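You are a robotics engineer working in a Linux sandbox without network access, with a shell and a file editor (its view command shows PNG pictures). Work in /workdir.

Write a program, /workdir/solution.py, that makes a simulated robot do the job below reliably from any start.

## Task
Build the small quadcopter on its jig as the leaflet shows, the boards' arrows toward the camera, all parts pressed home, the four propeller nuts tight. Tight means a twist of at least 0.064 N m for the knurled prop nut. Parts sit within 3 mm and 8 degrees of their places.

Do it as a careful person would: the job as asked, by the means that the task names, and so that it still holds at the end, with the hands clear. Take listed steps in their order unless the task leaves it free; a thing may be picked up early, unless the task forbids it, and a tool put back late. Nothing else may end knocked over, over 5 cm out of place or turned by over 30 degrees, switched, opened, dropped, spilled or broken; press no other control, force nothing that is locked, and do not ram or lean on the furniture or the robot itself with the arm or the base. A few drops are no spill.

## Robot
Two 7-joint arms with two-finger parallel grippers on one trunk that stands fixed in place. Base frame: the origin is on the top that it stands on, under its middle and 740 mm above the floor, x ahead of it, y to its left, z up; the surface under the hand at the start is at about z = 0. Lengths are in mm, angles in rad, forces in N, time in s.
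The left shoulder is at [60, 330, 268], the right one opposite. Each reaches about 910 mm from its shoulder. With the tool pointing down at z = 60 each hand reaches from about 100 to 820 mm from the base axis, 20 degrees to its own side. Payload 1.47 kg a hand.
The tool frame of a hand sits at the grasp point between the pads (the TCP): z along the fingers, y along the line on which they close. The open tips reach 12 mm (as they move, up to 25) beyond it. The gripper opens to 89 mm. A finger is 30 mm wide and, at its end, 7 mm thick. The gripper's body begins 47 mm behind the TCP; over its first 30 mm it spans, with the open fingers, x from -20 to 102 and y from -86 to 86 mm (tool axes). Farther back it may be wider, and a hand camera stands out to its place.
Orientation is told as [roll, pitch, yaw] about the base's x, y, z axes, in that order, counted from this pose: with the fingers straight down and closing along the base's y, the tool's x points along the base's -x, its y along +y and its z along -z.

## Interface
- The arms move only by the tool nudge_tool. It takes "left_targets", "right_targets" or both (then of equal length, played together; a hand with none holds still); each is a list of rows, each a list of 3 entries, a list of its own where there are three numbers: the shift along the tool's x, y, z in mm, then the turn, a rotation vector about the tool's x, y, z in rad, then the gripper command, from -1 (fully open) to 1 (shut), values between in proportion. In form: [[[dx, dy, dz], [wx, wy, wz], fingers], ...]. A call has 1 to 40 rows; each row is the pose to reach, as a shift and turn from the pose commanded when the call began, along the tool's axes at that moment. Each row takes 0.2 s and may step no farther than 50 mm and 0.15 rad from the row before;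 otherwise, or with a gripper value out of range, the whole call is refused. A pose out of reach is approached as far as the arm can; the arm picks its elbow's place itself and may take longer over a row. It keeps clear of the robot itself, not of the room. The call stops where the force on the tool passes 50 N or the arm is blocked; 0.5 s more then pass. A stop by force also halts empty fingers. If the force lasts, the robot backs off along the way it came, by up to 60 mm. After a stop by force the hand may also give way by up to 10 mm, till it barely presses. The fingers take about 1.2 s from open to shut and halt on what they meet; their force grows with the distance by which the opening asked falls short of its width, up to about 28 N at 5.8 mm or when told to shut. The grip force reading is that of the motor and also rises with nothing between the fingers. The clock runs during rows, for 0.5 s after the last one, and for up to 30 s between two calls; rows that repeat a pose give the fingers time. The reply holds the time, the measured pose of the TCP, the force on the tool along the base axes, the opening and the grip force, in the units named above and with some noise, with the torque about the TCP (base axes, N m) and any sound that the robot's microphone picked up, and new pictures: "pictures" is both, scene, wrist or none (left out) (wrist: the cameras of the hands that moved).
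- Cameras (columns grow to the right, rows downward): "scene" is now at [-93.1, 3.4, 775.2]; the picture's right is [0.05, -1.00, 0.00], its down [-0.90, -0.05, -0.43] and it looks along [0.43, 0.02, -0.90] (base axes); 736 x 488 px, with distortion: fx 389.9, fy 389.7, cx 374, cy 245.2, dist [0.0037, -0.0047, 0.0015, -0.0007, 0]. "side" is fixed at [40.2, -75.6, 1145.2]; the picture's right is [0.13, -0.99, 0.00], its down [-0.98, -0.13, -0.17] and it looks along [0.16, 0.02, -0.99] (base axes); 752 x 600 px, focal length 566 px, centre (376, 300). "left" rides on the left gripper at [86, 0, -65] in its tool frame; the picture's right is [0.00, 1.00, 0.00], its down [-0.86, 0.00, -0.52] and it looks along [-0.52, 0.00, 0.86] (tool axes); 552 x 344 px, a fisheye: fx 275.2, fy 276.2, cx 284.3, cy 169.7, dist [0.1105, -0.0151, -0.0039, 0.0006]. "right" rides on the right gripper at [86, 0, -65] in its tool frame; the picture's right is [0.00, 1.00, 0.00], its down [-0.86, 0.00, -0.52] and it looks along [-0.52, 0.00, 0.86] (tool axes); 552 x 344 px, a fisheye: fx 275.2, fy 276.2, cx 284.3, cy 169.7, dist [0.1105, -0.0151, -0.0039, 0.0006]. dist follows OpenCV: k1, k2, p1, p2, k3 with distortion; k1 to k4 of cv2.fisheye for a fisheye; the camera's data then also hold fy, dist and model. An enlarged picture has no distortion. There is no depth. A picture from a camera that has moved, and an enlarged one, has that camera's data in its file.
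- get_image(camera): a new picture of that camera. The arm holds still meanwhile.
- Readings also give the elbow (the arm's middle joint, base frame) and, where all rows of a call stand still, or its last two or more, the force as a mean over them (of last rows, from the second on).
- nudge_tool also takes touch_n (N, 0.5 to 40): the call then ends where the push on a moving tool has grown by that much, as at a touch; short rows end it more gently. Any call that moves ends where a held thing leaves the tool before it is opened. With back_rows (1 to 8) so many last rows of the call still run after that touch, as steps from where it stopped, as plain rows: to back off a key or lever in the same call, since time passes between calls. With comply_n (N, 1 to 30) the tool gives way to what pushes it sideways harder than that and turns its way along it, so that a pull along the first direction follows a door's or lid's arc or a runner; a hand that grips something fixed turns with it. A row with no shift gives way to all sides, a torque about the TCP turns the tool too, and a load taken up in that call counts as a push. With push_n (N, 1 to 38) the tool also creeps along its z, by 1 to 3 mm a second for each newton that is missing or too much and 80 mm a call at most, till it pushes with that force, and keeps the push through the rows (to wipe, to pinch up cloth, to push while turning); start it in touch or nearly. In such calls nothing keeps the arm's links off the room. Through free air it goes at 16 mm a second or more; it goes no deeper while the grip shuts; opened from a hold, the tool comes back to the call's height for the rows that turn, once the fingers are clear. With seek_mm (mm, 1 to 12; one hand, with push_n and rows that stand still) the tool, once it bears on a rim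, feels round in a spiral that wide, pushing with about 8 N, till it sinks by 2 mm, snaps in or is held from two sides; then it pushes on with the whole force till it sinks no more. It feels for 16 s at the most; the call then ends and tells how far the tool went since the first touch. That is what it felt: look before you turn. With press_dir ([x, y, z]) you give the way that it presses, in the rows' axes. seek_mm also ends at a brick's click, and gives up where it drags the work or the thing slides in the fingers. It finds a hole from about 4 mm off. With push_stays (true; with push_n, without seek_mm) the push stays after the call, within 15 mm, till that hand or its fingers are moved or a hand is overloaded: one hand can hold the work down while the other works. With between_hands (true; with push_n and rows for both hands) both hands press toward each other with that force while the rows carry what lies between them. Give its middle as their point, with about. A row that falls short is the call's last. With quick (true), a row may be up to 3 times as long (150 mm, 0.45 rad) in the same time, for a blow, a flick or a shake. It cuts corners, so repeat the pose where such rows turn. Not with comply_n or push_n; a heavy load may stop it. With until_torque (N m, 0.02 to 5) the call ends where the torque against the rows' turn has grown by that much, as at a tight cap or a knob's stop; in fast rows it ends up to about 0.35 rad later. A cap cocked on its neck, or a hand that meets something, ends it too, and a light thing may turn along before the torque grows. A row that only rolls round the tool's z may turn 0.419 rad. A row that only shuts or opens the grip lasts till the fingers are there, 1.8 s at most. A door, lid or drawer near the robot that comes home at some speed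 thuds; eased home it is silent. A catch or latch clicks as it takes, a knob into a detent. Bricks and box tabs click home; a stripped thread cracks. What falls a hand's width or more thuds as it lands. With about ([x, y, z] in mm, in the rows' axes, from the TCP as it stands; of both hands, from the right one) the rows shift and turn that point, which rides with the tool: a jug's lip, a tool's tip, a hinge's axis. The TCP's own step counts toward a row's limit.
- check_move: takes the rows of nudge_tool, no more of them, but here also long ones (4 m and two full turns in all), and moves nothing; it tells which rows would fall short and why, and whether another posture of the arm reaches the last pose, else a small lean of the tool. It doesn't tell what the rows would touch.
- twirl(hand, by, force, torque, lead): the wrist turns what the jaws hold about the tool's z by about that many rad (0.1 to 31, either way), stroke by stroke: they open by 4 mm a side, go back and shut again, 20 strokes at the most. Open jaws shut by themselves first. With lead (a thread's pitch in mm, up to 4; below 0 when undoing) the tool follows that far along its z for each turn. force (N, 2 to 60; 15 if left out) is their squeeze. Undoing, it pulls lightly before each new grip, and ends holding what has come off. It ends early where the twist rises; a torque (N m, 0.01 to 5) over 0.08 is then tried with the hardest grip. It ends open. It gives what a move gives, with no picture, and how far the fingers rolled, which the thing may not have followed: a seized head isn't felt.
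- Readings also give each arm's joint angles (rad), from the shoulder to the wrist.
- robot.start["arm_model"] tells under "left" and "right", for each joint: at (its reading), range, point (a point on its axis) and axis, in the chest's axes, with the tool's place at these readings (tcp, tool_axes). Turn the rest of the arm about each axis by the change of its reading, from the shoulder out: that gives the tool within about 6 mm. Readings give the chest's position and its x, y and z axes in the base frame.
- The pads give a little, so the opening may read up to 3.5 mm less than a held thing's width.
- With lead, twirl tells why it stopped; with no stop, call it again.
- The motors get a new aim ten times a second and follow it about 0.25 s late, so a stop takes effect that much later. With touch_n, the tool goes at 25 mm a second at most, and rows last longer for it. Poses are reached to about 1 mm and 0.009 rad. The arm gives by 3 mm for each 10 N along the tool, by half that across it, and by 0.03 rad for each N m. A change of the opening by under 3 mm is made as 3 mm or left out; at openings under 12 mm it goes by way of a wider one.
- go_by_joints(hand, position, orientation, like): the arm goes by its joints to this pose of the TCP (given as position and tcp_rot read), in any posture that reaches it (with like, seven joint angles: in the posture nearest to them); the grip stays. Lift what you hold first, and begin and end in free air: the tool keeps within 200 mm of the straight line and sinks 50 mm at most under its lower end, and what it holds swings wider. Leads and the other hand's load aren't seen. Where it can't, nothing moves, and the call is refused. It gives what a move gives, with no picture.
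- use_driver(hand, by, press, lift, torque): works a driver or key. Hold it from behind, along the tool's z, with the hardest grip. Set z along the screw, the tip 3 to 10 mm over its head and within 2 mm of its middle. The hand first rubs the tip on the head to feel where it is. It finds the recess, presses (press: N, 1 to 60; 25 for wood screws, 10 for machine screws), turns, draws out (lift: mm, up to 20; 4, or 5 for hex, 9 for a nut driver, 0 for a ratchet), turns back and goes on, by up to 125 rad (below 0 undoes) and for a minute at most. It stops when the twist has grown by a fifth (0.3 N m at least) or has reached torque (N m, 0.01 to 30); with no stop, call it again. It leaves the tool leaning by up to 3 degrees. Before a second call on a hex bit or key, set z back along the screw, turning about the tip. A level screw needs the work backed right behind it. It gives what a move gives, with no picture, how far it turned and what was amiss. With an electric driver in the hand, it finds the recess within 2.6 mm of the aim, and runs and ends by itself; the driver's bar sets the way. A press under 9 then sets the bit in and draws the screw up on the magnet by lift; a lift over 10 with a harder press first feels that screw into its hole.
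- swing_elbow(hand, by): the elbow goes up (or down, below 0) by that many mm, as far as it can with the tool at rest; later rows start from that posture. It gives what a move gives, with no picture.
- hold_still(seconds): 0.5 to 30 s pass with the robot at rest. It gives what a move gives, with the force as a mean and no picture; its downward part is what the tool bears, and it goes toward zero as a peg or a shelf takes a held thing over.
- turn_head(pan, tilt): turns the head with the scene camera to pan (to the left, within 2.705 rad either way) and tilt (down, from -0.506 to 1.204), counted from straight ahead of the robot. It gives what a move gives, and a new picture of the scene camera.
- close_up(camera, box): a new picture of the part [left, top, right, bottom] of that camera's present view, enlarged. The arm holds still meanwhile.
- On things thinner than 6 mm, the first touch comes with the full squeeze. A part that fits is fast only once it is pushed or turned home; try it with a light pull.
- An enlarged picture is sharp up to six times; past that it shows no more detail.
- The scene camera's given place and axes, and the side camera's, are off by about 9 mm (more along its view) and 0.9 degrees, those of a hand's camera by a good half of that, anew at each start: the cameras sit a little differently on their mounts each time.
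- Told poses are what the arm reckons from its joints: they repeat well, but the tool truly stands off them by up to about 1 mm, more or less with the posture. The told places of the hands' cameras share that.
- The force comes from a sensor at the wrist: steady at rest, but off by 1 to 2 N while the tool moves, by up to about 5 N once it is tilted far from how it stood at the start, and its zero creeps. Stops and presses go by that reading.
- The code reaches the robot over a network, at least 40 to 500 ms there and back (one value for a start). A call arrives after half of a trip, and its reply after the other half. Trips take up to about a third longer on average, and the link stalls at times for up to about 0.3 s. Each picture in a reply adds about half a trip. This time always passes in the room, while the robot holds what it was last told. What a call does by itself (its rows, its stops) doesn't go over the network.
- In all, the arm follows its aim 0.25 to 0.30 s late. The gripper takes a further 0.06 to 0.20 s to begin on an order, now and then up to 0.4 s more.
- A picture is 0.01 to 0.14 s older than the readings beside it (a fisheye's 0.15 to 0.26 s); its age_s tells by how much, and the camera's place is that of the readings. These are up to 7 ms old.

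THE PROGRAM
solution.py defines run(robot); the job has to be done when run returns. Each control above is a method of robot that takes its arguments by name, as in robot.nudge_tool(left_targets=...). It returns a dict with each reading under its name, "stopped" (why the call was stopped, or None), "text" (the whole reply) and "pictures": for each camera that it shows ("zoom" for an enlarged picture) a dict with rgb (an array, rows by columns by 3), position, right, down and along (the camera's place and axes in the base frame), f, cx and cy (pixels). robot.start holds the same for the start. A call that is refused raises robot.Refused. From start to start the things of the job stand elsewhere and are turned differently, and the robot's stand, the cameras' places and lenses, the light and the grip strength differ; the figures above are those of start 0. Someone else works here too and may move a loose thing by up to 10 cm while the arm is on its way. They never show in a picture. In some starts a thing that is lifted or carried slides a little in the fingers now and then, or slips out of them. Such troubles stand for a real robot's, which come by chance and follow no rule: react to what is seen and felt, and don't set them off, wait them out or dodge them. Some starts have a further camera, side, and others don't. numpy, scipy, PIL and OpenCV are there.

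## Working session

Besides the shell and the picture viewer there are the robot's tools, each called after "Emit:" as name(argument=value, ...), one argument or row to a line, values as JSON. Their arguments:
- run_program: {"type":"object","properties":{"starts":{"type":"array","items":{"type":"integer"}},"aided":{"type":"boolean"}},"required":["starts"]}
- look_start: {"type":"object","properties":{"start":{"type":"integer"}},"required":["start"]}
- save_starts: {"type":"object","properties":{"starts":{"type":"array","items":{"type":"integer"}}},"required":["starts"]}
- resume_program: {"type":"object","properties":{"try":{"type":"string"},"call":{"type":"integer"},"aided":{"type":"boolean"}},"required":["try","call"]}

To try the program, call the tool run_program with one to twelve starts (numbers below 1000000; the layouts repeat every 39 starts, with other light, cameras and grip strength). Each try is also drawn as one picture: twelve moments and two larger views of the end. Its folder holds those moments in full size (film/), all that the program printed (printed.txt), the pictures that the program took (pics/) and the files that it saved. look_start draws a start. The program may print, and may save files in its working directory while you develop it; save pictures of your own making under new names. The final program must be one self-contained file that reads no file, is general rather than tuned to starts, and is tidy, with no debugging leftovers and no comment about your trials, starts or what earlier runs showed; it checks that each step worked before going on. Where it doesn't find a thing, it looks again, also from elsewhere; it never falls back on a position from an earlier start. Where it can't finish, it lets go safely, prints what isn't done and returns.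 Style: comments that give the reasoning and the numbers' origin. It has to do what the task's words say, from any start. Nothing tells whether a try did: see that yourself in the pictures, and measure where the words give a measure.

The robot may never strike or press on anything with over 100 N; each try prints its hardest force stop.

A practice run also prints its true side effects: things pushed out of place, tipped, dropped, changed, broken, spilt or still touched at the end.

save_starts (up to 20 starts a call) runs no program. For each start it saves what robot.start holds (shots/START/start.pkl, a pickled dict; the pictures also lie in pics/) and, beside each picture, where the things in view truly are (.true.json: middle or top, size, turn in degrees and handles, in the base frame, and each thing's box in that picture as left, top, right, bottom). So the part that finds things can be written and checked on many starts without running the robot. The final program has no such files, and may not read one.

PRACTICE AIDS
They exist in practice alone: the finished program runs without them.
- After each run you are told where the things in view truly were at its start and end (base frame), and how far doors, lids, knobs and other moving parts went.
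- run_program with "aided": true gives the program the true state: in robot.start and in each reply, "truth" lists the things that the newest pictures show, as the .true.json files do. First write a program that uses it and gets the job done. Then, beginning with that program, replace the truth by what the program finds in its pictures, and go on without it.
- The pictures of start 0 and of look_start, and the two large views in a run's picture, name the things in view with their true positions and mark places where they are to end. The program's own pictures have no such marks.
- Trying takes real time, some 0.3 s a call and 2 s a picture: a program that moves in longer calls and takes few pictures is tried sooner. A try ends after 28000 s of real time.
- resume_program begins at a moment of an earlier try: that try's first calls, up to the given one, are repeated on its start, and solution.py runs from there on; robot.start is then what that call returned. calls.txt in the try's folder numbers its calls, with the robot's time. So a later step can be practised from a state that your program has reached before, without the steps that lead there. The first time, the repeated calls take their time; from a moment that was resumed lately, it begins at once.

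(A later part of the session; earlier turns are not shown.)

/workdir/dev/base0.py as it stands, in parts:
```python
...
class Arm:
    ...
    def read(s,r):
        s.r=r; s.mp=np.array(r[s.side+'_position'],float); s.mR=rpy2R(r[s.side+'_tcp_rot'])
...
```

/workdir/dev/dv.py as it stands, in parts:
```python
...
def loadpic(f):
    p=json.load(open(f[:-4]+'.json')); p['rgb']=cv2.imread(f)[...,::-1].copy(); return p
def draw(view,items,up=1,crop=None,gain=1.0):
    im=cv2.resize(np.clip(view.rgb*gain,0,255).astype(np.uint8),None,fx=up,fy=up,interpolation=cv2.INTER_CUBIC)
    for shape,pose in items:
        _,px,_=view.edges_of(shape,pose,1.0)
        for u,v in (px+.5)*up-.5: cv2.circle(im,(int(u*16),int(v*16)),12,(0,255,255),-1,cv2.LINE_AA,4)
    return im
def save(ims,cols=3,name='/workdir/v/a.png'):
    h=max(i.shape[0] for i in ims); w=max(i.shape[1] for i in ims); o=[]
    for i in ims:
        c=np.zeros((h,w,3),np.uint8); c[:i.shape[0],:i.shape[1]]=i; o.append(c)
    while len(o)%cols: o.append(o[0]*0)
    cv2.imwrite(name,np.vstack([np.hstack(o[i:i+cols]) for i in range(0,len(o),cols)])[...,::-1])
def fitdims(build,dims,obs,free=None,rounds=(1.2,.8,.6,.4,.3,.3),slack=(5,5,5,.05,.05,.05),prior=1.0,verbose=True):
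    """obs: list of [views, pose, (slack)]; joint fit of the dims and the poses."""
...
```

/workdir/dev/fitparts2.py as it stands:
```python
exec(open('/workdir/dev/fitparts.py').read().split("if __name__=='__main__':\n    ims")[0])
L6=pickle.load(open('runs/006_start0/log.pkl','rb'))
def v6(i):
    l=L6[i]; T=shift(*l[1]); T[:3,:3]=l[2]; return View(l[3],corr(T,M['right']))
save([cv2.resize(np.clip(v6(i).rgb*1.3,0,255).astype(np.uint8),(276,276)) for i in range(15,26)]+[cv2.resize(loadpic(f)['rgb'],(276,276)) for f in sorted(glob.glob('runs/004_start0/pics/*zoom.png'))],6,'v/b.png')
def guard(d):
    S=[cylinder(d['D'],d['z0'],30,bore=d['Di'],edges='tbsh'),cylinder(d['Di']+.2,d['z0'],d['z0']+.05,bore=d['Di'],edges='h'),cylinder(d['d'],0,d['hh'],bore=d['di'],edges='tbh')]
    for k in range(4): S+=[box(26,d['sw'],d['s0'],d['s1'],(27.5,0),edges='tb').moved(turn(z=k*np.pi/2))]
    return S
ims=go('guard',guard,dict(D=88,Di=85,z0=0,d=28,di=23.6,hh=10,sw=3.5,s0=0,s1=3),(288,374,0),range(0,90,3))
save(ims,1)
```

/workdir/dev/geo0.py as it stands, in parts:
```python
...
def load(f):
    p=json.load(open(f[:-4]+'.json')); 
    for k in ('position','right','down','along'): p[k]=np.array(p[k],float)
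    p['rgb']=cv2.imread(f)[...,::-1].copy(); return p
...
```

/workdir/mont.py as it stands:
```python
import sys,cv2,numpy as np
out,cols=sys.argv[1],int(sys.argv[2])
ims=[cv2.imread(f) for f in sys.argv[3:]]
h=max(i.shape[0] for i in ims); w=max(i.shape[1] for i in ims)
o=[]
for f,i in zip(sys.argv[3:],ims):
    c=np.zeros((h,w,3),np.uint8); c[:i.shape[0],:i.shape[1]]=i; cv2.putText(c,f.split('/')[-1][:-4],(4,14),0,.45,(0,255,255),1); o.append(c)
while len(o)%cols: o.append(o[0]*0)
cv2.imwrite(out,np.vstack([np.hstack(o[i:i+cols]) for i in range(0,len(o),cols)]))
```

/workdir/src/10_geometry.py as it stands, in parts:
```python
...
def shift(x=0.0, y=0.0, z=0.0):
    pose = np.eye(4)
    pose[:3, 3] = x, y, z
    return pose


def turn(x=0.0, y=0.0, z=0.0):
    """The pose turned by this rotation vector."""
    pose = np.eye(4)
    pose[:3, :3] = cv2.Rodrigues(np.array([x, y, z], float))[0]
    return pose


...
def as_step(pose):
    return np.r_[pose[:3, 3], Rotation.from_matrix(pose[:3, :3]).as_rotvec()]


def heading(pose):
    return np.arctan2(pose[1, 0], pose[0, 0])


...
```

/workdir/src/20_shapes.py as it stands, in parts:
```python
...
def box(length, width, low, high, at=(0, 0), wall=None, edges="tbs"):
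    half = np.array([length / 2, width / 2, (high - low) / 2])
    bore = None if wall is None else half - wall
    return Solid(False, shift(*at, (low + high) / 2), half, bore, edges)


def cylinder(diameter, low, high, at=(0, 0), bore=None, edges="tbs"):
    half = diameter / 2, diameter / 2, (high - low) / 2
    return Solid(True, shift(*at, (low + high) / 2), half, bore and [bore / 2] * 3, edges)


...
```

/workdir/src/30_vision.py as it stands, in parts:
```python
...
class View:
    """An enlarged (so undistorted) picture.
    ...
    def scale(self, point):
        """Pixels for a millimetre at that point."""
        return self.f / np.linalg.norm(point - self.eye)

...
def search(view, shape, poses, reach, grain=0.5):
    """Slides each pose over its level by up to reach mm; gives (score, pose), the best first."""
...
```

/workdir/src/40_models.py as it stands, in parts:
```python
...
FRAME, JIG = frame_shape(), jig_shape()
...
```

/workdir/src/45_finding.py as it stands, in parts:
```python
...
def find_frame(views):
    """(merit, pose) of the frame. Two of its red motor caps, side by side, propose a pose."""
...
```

View /workdir/v/a.png

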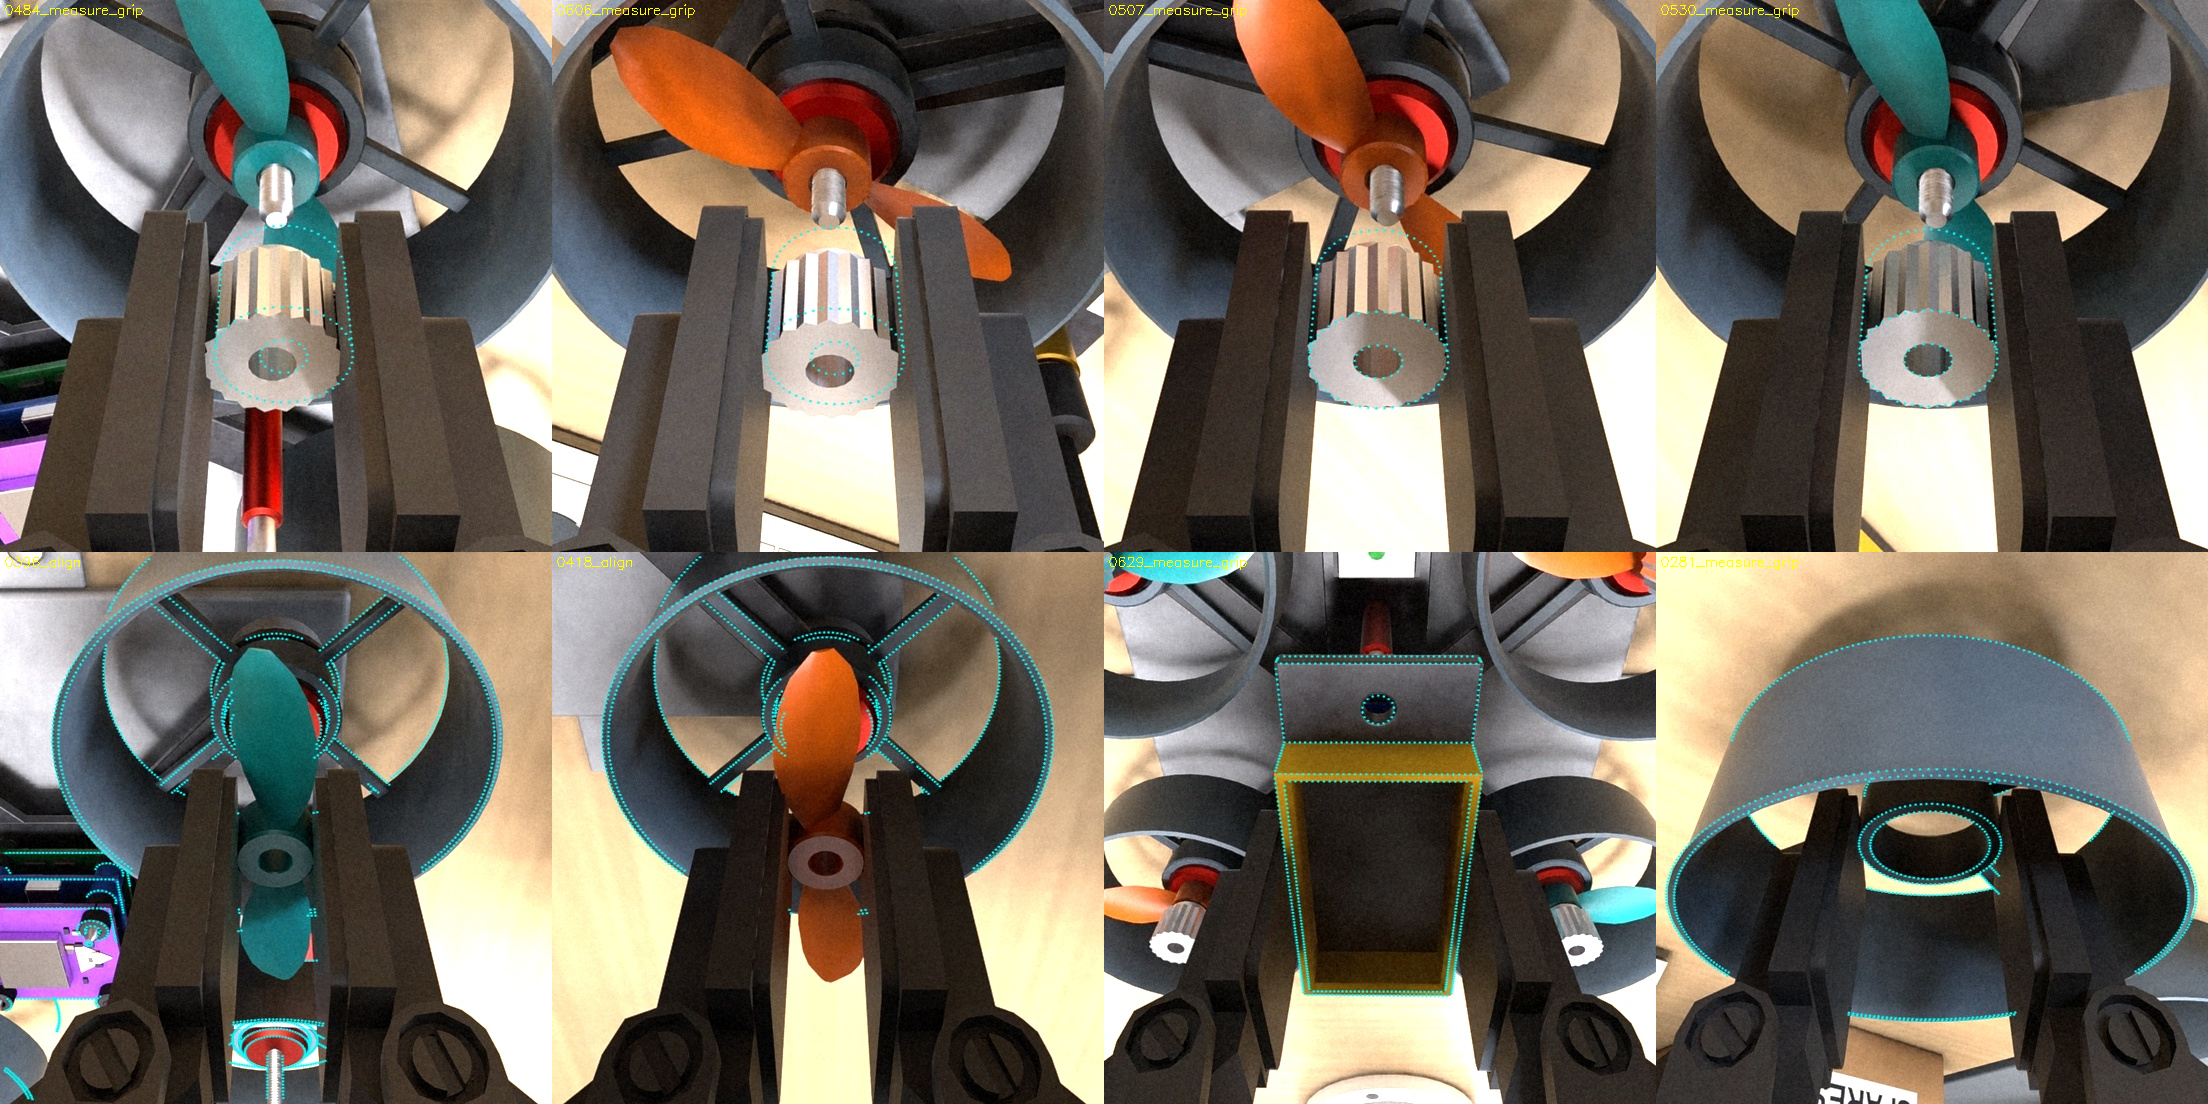

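```bash
cd /workdir
ls runs/012_start10/pics | grep png | tr '\n' ' '; echo; ls runs/012_start10/dbg | tr '\n' ' '; cat dev/fitparts3.py | head -40
```

```text
280_zoom.png 283_zoom.png 284_zoom.png 288_zoom.png 297_zoom.png 305_zoom.png 307_zoom.png 308_zoom.png 313_zoom.png 321_zoom.png 323_zoom.png 325_zoom.png 326_zoom.png 331_zoom.png 339_zoom.png 343_zoom.png 354_zoom.png 357_zoom.png 358_zoom.png 362_zoom.png 371_zoom.png 375_zoom.png 382_zoom.png 385_zoom.png 386_zoom.png 390_zoom.png 398_zoom.png 405_zoom.png 408_zoom.png 409_zoom.png 413_zoom.png 421_zoom.png 430_zoom.png 433_zoom.png 434_zoom.png 438_zoom.png 446_zoom.png 450_zoom.png 469_zoom.png 
0247_measure.jpg 0251_pick.jpg 0259_align.jpg 0259_measure_grip.jpg 0267_pic.jpg 0270_measure.jpg 0274_pick.jpg 0287_measure.jpg 0291_pick.jpg 0299_align.jpg 0299_measure_grip.jpg 0303_pic.jpg 0313_pic.jpg 0317_measure.jpg 0321_pick.jpg 0329_align.jpg 0329_measure_grip.jpg 0333_pic.jpg 0339_pic.jpg 0343_measure.jpg 0347_pick.jpg 0355_align.jpg 0355_measure_grip.jpg 0361_pic.jpg 0365_measure.jpg 0369_pick.jpg 0377_align.jpg 0377_measure_grip.jpg 0385_pic.jpg 0389_measure.jpg 0393_pick.jpg 0401_align.jpg 0401_measure_grip.jpg 0405_pic.jpg 0421_pic.jpg exec(open('/workdir/dev/fitparts2.py').read().split("save([cv2")[0])
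def guard(d):
    S=[cylinder(d['D'],d['z0'],26,bore=d['Di'],edges='b'),cylinder(d['T'],29.7,30,bore=d['Ti'],edges='th'),cylinder(d['Di']+.2,d['z0'],d['z0']+.05,bore=d['Di'],edges='h'),cylinder(d['d'],0,d['hh'],bore=d['di'],edges='tbh'),cylinder(d['di']+.2,0,.05,bore=d['di'],edges='h')]
    for k in range(4): S+=[box(26,d['sw'],d['s0'],d['s1'],(27.5,0),edges='t').moved(turn(z=k*np.pi/2))]
    return S
G=dict(D=85,Di=82,T=88,Ti=85.6,z0=0,d=28.3,di=23.8,hh=12,sw=3.5,s0=0,s1=3)
V=views('guard'); P=shift(287.6,373.5,0)@turn(z=np.radians(86.5))
fs=sorted(glob.glob('runs/004_start0/pics/*zoom.png'))[-3:-1]; obs=[[V,P,(5,5,.5,.003,.003,.1)]]
for f in fs:
    v=View(loadpic(f)); s=search(v,guard(G),[shift(288,374,z)@turn(z=np.radians(a)) for a in range(0,90,3) for z in (-3,0,3)],15); print(s[0][0]); obs.append([[v],s[0][1],(5,5,3,.02,.02,.1)])
d,poses=fitdims(guard,G,obs,[k for k in G if k!='s0'],rounds=(2,1.5,1.2,1,.8,.6,.4,.3,.3))
print([as_step(p) for p in poses])
ims=[draw(o[0][0],[(guard(d),p)],gain=1.5) for o,p in zip(obs,poses)]
def nut(d): return [cylinder(d['D'],0,d['h'],bore=d['b'],edges='tbsh')]
def go2(V,build,d,P,slack,free=None):
    f=refine(V,build(d),P,slack,reaches=(3,2,1.5,1,.7))
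    d,poses=fitdims(build,d,[[V,f.pose,slack]],free,rounds=(1.5,1.2,1,.8,.6,.4,.3,.3)); print(as_step(poses[0]),lean(poses[0])*57.3)
    return [draw(v,[(build(d),poses[0])],gain=1.4) for v in V]
s=search(views('nut')[0],nut(dict(D=16,h=14,b=5.5)),[shift(273,-215,0)],6)
ims+=go2(views('nut'),nut,dict(D=16,h=14,b=5.5),s[0][1],(5,5,.3,.003,.003,.1))
def ant(d): return [cylinder(d['pd'],1,d['p1'],edges='sb'),cylinder(d['cd'],d['p1']+1,d['c1'],edges='tbs'),cylinder(d['sd'],d['c1'],d['h0']-3,edges='s'),cylinder(d['hd'],d['h0'],d['h1'],edges='tbs'),cylinder(d['td'],d['h1'],66,edges='t')]
A=dict(pd=6.6,p1=15,cd=12,c1=27.5,sd=4,h0=53,h1=63,hd=16,td=10)
V=views('antenna')+[v6(23)]
c=[shift(417,-432,z)@turn(z=np.radians(a))@turn(y=np.radians(t))@shift(z=-33) for a in range(0,360,4) for t in (74,) for z in (12,)]
s=search(V[0],ant(A),c,8); print(s[0][0])
ims+=go2(V,ant,A,s[0][1],(5,5,5,.1,.1,.1))
def prop(d): return [cylinder(d['D'],0,d['h']-.5,bore=d['b'],edges='bs'),cylinder(d['Dt'],0,d['h'],bore=d['b'],edges='th')]
V=views('prop'); Pd=dict(D=13,Dt=12,h=9,b=5.6)
s=search(V[0],prop(Pd),[shift(381,-303,15)],6)
ims+=go2(V,prop,Pd,s[0][1],(5,5,1,.003,.003,.1))
V=views('video')
def board(d):
    S=[box(38,38,d['z0'],d['z1'],edges='tb')]
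    for at in STACK_PINS: S+=[cylinder(d['gd'],0.5,8.5,at,d['hd'],'s'),cylinder(d['gt'],0,9,at,d['hd'],'th')]
    return S
ims+=go2(V,board,dict(z0=3.7,z1=5.3,gd=7.8,gt=7,hd=3.75),shift(179.75,-183.4,0)@turn(z=.478),(5,5,1,.003,.003,.1))[:1]
save(ims,3)
```

```bash
cd /workdir/runs && python3 ../mont.py ../v/a.png 4 012_start10/dbg/0389_measure.jpg 012_start10/dbg/0393_pick.jpg 012_start10/dbg/0369_pick.jpg 012_start10/dbg/0365_measure.jpg
```

```text
(no output)
```

View /workdir/v/a.png

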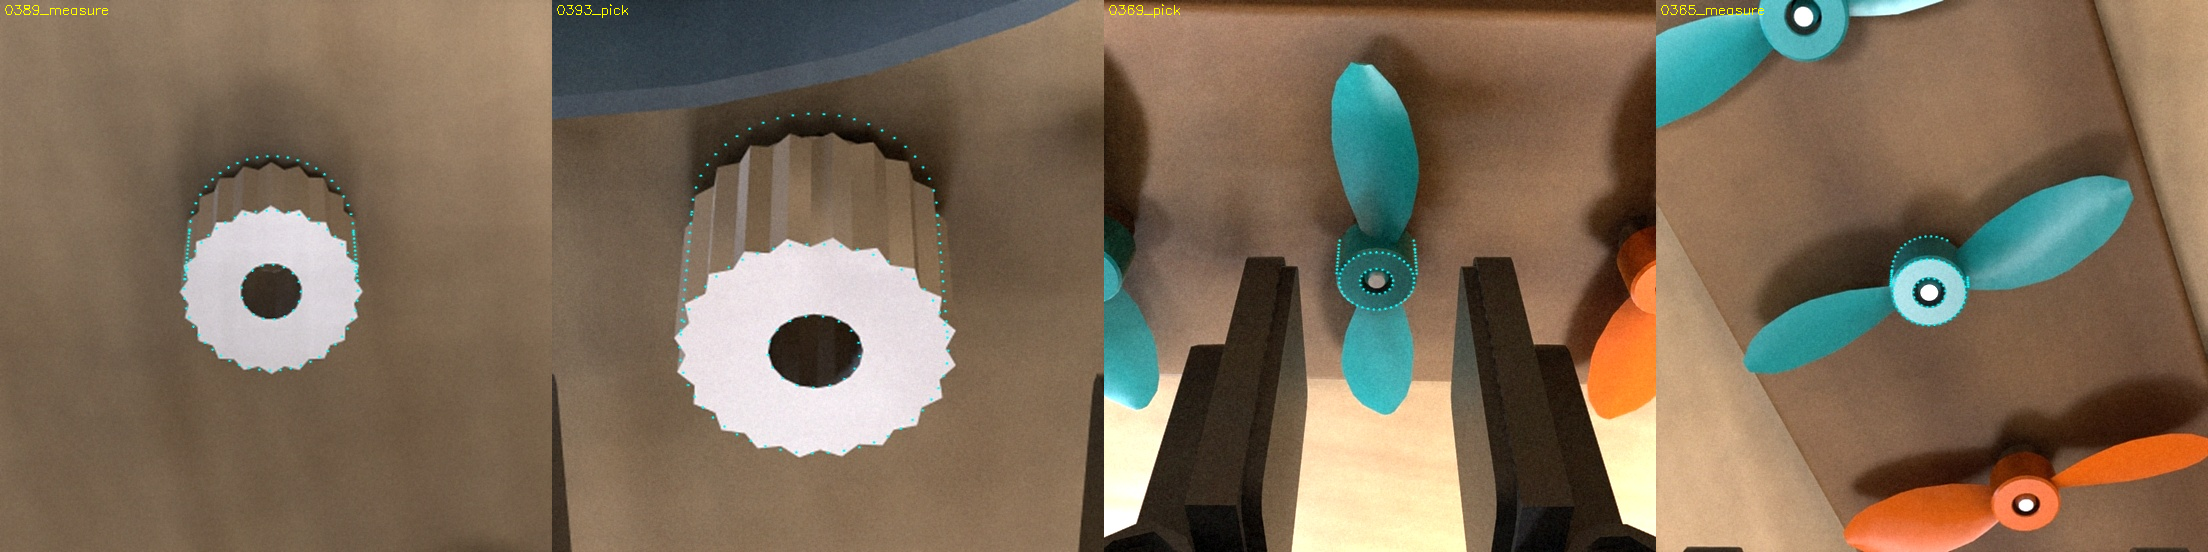

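```bash
cd /workdir && cat > /tmp/t.py <<'E'
exec(open('/workdir/dev/dv.py').read())
V=lambda n,r='012_start10': View(loadpic(f'/workdir/runs/{r}/pics/{n}_zoom.png'))
def bat(d): return [box(60,30,0,22.9,edges='bs'), box(d['L'],d['W'],22,23,edges='t'), box(d['l'],d['W']-.1,22,23,edges='t')]
D=dict(L=59,W=29.9,l=49.4); obs=[]
for n in (308,313):
    v=V(n); s=search(v,bat(D),[shift(415,129,z)@turn(z=np.radians(a))@shift() for a in range(140,151) for z in (-4,-2,0,2,4)],12); obs.append([[v],s[0][1],(5,5,5,.02,.02,.1)])
d,P=fitdims(bat,D,obs)
ims=[draw(o[0][0],[(bat(d),p)],gain=1.3) for o,p in zip(obs,P)]
def nut(d): return [cylinder(d['D'],d['z'],14,bore=d['b'],edges='tbsh')]
D=dict(D=16.3,z=3,b=5.6); obs=[]
for n in (434,438):
    v=V(n); s=search(v,nut(D),[shift(310,127,z) for z in (-4,-2,0,2,4)],12); obs.append([[v],s[0][1],(5,5,5,.01,.01,.001)])
d,P=fitdims(nut,D,obs,rounds=(1.5,1.2,1,1,1))
ims+=[draw(o[0][0],[(nut(d),p)],gain=1.3) for o,p in zip(obs,P)]
save(ims,4)
E
python3 /tmp/t.py
```

```text
L=58.54(0.13) W=30.27(0.07) l=50.48(0.12)
inl [0.21, 0.3]
D=16.89(0.32) z=2.59(0.22) b=5.82(0.11)
inl [0.46, 0.55]
```

View /workdir/v/a.png

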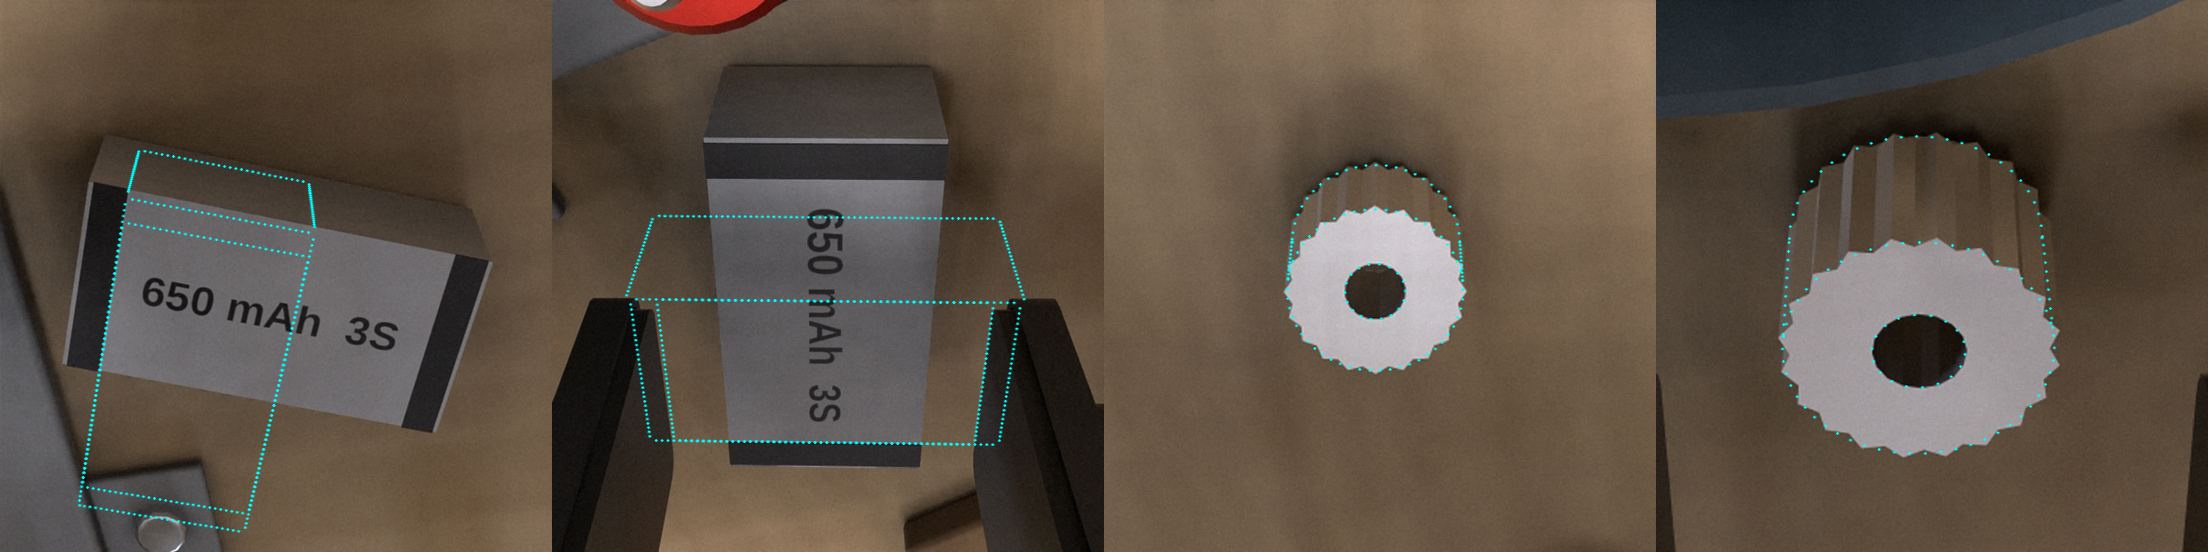

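```bash
cd /workdir && sed -i 's/range(140,151)/range(50,61)/' /tmp/t.py && python3 /tmp/t.py
```

```text
L=58.56(0.07) W=30.37(0.05) l=47.74(0.07)
inl [0.59, 0.54]
D=16.89(0.32) z=2.59(0.22) b=5.82(0.11)
inl [0.46, 0.55]
```

```bash
cd /workdir && cat dev/map.py dev/surv.py; python3 -c "
import pickle,numpy as np
d=pickle.load(open('dev/frames.pkl','rb')); print(type(d)); 
for k in sorted(d): 
    p=d[k]; p=p if isinstance(p,np.ndarray) else p[1]
    print(k, None if p is None else (np.rint(p[:2,3]), round(np.degrees(np.arctan2(p[1,0],p[0,0])))), end='; ')
"
```

```text
exec(open('/workdir/dev/dv.py').read())
FR=pickle.load(open('dev/frames.pkl','rb')); ims=[]
for s in (0,4,3,5,9,11):
    v=View(loadpic(sorted(glob.glob(f'runs/007_start{s}/pics/*scene.png'))[-1])); F=FR[s]
    xs=np.arange(-600,500,2.5); ys=np.arange(-900,1100,2.5)
    g=carry(F,grid_of(xs,ys,[-21.4])); px=v.project(g); im=v.sample(px.reshape(len(xs),len(ys),2))*v.shows(px).reshape(len(xs),len(ys),1)
    im=np.clip(im*1.5,0,255).astype(np.uint8)
    for x in range(-500,500,100): im[(x+600)*2//5,::4]=(0,255,0) if x else (255,0,0); cv2.putText(im,str(x),(0,(x+600)*2//5),0,.35,(255,255,0))
    for y in range(-800,1100,100): im[::4,(y+900)*2//5]=(0,255,0) if y else (255,0,0); cv2.putText(im,str(y),((y+900)*2//5-10,435),0,.35,(255,255,0))
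    ims.append(im)
save(ims,2)
exec(open('/workdir/dev/dv.py').read())
sys.path.insert(0,'.'); from truth import truth
import time
NAME={'camera':'camera','receiver':'receiver','antenna':'antenna','guard':'propeller guard','nut':'knurled prop nut','deck':'battery deck','battery':'small battery'}
for s in map(int,sys.argv[1:]):
    V=[View(loadpic(f)) for f in sorted(glob.glob(f'runs/007_start{s}/pics/*zoom.png'))]; T=truth(s); t0=time.time()
    out=[]
    for k in KINDS:
        S=sorted([x for v in V for x in sightings(v,k,lambda p:-50<p[0]<660 and abs(p[1])<700)],key=lambda x:-x[0]); K=[]
        for m,p in S:
            c=carry(p,k.middle)
            if all(np.linalg.norm(c-x[1])>12 for x in K): K.append((m,c))
        tt=[np.array(t['centre']) for t in T if t['name']==NAME.get(k.name,k.name)]
        out.append(k.name[:4]+' '+' '.join(f"{m*100:.0f}{'*' if any(np.linalg.norm((c-x)[:2])<24 for x in tt) else ''}" for m,c in K[:k.count+1]))
    print(s,' | '.join(out),round(time.time()-t0))
<class 'dict'>
0 (array([338.,  21.]), 166); 1 (array([382., 262.]), 168); 2 (array([359.,   2.]), 167); 3 (array([341.,  25.]), 168); 4 (array([355.,  10.]), 167); 5 (array([374., 255.]), 166); 6 (array([407., 264.]), 166); 7 (array([402., 267.]), 167); 8 (array([377., 258.]), 168); 9 (array([384., 280.]), 168); 10 (array([390., 261.]), 169); 11 (array([396., 250.]), 167); 12 (array([305., -39.]), 167); 13 (array([413., 270.]), 169); 14 (array([398., 267.]), 167); 15 (array([374., 264.]), 167); 16 (array([402., 280.]), 168); 17 (array([382., 260.]), 166); 18 (array([331.,  18.]), 168); 19 (array([357.,  25.]), 168); 20 (array([383., 264.]), 168); 21 (array([358.,  60.]), 167); 22 (array([356.,  52.]), 166); 23 (array([327.,   8.]), 167); 24 (array([395., 272.]), 168); 25 (array([383.,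 283.]), 167); 26 (array([331., 105.]), 168); 27 (array([382., 273.]), 167); 28 (array([330.,  12.]), 168); 29 (array([349., 113.]), 166); 30 (array([341.,  69.]), 168); 31 (array([380., 264.]), 167); 32 (array([416., 269.]), -13); 33 (array([339., 112.]), 167); 34 (array([371., 254.]), 167); 35 (array([417., 289.]), 167); 36 (array([422., 272.]), 167); 37 (array([385., 257.]), 167); 38 (array([375., 253.]), 166); 
```

View /workdir/v/a.png

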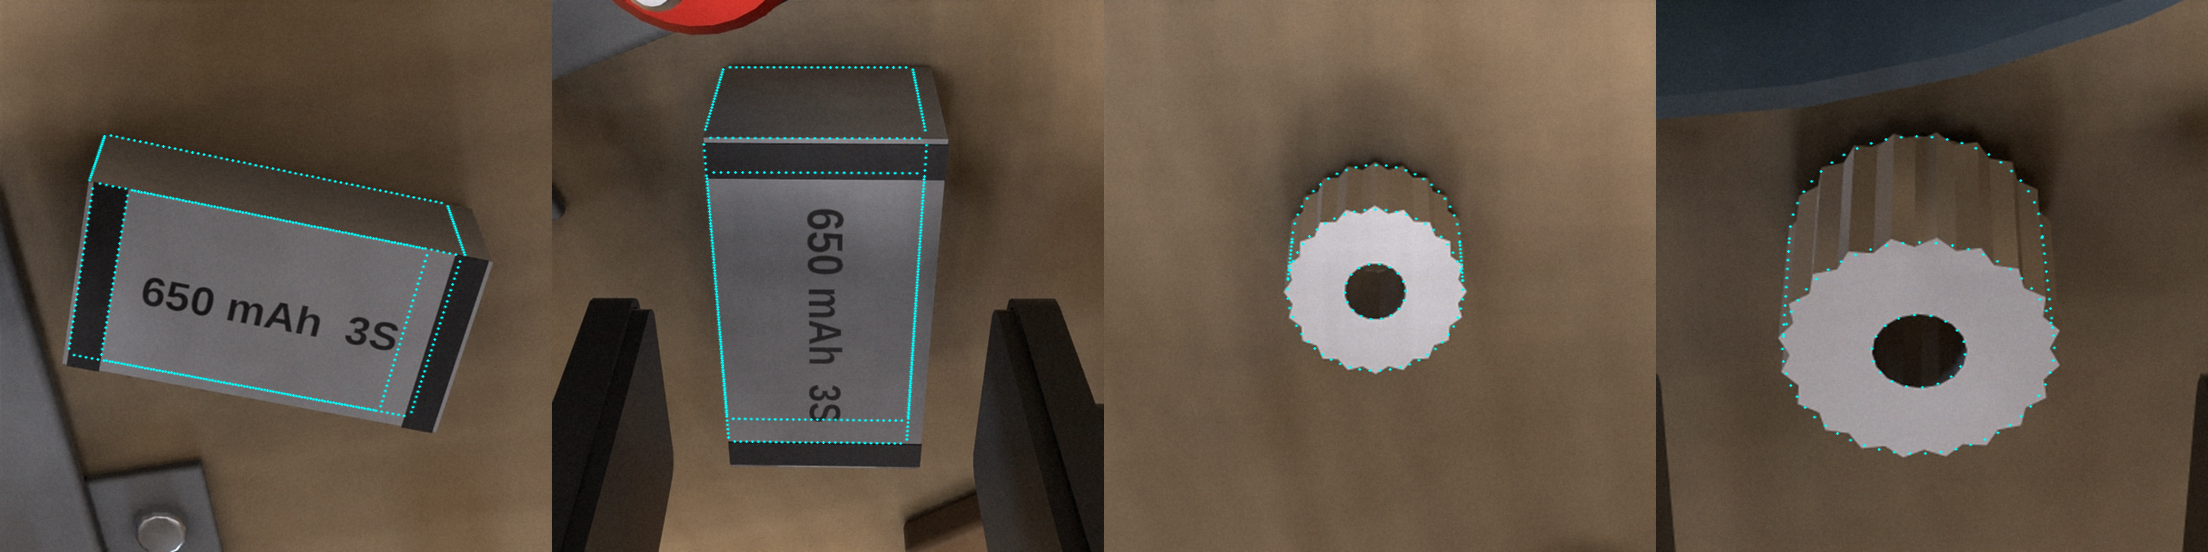

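```bash
cd /workdir && grep hand_eye runs/010_start10/printed.txt; cat > /tmp/t.py <<'E'
exec(open('/workdir/dev/dv.py').read())
V=lambda n,r='012_start10': View(loadpic(f'/workdir/runs/{r}/pics/{n}_zoom.png'))
def bat(d): return [box(60,30,0,22.9,edges='bs'), box(d['L'],d['W'],22,23,edges='t'), box(d['l'],d['W']-.1,22,23,edges='t')]
D=dict(L=59,W=29.9,l=49.4); obs=[]
for n in (308,313):
    v=V(n); s=search(v,bat(D),[shift(415,129,z)@turn(z=np.radians(a)) for a in np.arange(52,58,.5) for z in range(-6,13,1)],14,.25); print(s[0][0],as_step(s[0][1])); obs.append([[v],s[0][1],(1,1,1,.01,.01,.02)])
d,P=fitdims(bat,D,obs,rounds=(.6,.5,.4,.3,.3))
ims=[draw(o[0][0],[(bat(d),p)],gain=1.3) for o,p in zip(obs,P)]
save(ims,2)
E
python3 /tmp/t.py
```

```text
[22 30s 69r] hand_eye (array([-6.47, -0.13,  8.92,  0.46, -0.1 ,  0.27]), array([394.82, 262.95,  21.41]), np.float64(167.4)) (6r)
0.57007253 [421.25 124.78  11.     0.     0.     0.97]
0.5586603 [418.31 130.99  12.     0.     0.     0.97]
L=59.85(0.05) W=29.62(0.03) l=50.05(0.09)
inl [0.83, 0.52]
```

View /workdir/v/a.png

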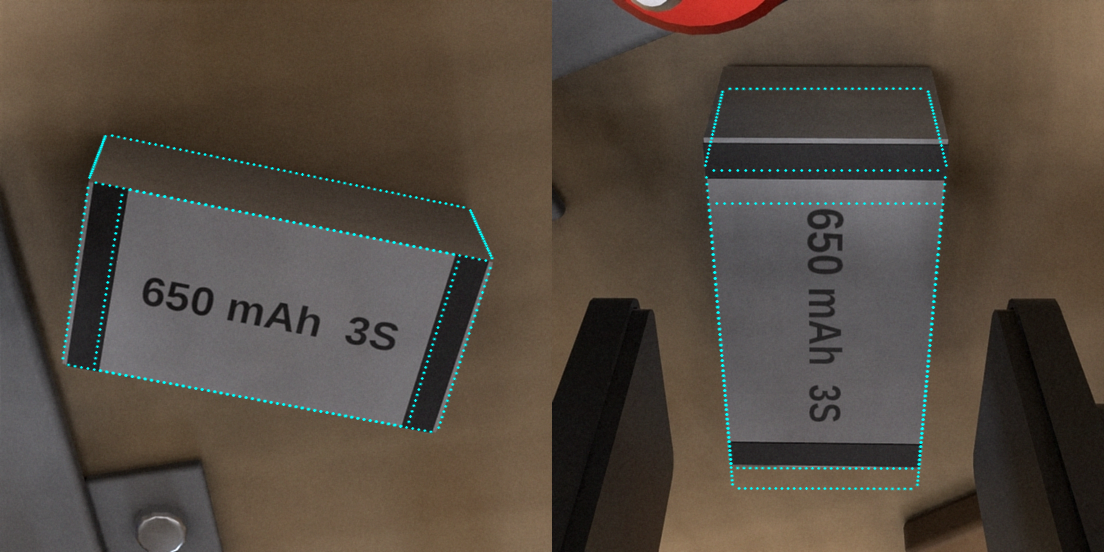

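```bash
cd /workdir && grep -n -B3 -A3 "REFUSED" runs/010_start4/printed.txt | cut -c1-330 | head -40; cat > /tmp/t.py <<'E'
exec(open('/workdir/dev/dv.py').read())
FR=pickle.load(open('dev/frames.pkl','rb'))
for s in range(12):
    out=[]
    for f in sorted(glob.glob(f'runs/007_start{s}/pics/*zoom.png')):
        v=View(loadpic(f)); m,p=find_frame([v])
        if p is not None: out.append(f"{m:.2f}/{search(v,FRAME,[p@turn(z=np.pi)],5,1.0)[0][0]:.2f} h{np.degrees(heading(p)):.0f} sc{v.scale(p[:3,3]):.1f}")
    print(s,out)
E
python3 /tmp/t.py
```

```text
6-[25 65s 145r]   fit measure 0.96 [ 0.13 -0.17 -0.27  0.05 -0.08 -0.37]
7-[25 65s 145r] arrow_turn 0.43 (0r)
8-[25 65s 145r] next_move left spee[235,-315,4]77 cost 10.0 margin 5.0 lean 0.00->0.00 goal [344.63  14.24  23.81] seat (0r)
9:[26 65s 147r] REFUSED go_by_joints it found no way there; nothing moved
10:[27 65s 147r] REFUSED go_by_joints it found no way there; nothing moved
11-speed control board at x 0, y 0 of the frame: the left arm finds no way
12-[29 77s 160r] look_round left [ 235. -315.    4.] batt[121,-363,12]35 spee[235,-315,4]78 nut[265,-262,7]74 nut[169,-365,7]66 (11r)
13-[30 77s 170r]   fit measure 0.96 [ 0.   -0.12 -0.13 -0.01 -0.06  0.01]
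14-[30 77s 170r] arrow_turn 0.42 (0r)
15-[30 77s 170r] next_move left spee[235,-316,4]78 cost 10.0 margin 5.0 lean 0.00->0.00 goal [344.63  14.24  23.81] seat (0r)
16:[31 77s 171r] REFUSED go_by_joints it found no way there; nothing moved
17:[32 77s 172r] REFUSED go_by_joints it found no way there; nothing moved
18-speed control board at x 0, y 0 of the frame: the left arm finds no way
19-[34 90s 185r] look_round left [ 235. -316.    4.] batt[121,-363,12]35 spee[235,-316,4]77 nut[265,-262,7]72 nut[169,-364,7]68 (11r)
20-[35 90s 194r]   fit measure 0.97 [-0.09 -0.03 -0.06 -0.02 -0.03  0.01]
21-[35 90s 194r] arrow_turn 0.42 (0r)
22-[35 90s 194r] next_move left spee[235,-316,4]77 cost 10.0 margin 5.0 lean 0.00->0.00 goal [344.63  14.24  23.81] seat (0r)
23:[36 90s 195r] REFUSED go_by_joints it found no way there; nothing moved
24:[37 90s 196r] REFUSED go_by_joints it found no way there; nothing moved
25-speed control board at x 0, y 0 of the frame: the left arm finds no way
26-[39 102s 205r] look_round left [ 235. -316.    4.] batt[121,-363,12]35 spee[235,-316,4]79 nut[265,-263,7]73 nut[169,-365,7]68 (8r)
27-[40 102s 213r]   fit measure 0.97 [-0.16 -0.02  0.05 -0.04 -0.03  0.03]
28-[40 102s 213r] arrow_turn 0.41 (0r)
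29-[40 102s 213r] next_move left spee[235,-316,4]79 cost 10.0 margin 5.0 lean 0.00->0.00 goal [344.63  14.24  23.81] seat (0r)
30:[41 102s 214r] REFUSED go_by_joints it found no way there; nothing moved
31:[42 102s 214r] REFUSED go_by_joints it found no way there; nothing moved
32-speed control board at x 0, y 0 of the frame: the left arm finds no way
33-[44 111s 223r] look_round left [ 235. -316.    4.] batt[121,-363,12]35 spee[235,-316,4]78 nut[265,-262,7]72 nut[170,-365,7]67 (7r)
34-[45 111s 229r]   fit measure 0.96 [-0.12 -0.03 -0.09  0.02 -0.01 -0.  ]
35-[45 111s 229r] arrow_turn 0.42 (0r)
36-[45 111s 229r] next_move left spee[235,-316,4]78 cost 10.0 margin 5.0 lean 0.00->0.00 goal [344.63  14.24  23.81] seat (0r)
37:[46 111s 230r] REFUSED go_by_joints it found no way there; nothing moved
38:[47 111s 231r] REFUSED go_by_joints it found no way there; nothing moved
39-speed control board at x 0, y 0 of the frame: the left arm finds no way
40-[49 120s 240r] look_round left [ 235. -316.    4.] batt[121,-363,12]35 spee[235,-316,4]78 nut[266,-262,7]72 nut[169,-365,7]67 (8r)
41-[50 120s 248r]   fit measure 0.96 [-0.19 -0.03 -0.08  0.01 -0.01 -0.  ]
42-[50 120s 248r] arrow_turn 0.42 (0r)
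43-[50 120s 248r] next_move left spee[235,-316,4]78 cost 10.0 margin 5.0 lean 0.00->0.00 goal [344.63  14.24  23.81] seat (0r)
44:[51 120s 249r] REFUSED go_by_joints it found no way there; nothing moved
45:[52 120s 250r] REFUSED go_by_joints it found no way there; nothing moved
0 []
1 ['0.51/0.50 h168 sc0.8']
2 ['0.49/0.45 h166 sc0.9']
3 []
4 ['0.60/0.51 h168 sc1.0']
5 []
6 ['0.45/0.36 h166 sc0.8']
7 ['0.57/0.50 h167 sc1.0']
8 ['0.48/0.49 h167 sc0.8']
9 ['0.52/0.49 h168 sc1.0']
10 ['0.57/0.47 h168 sc0.9']
11 ['0.52/0.50 h168 sc1.0']
```

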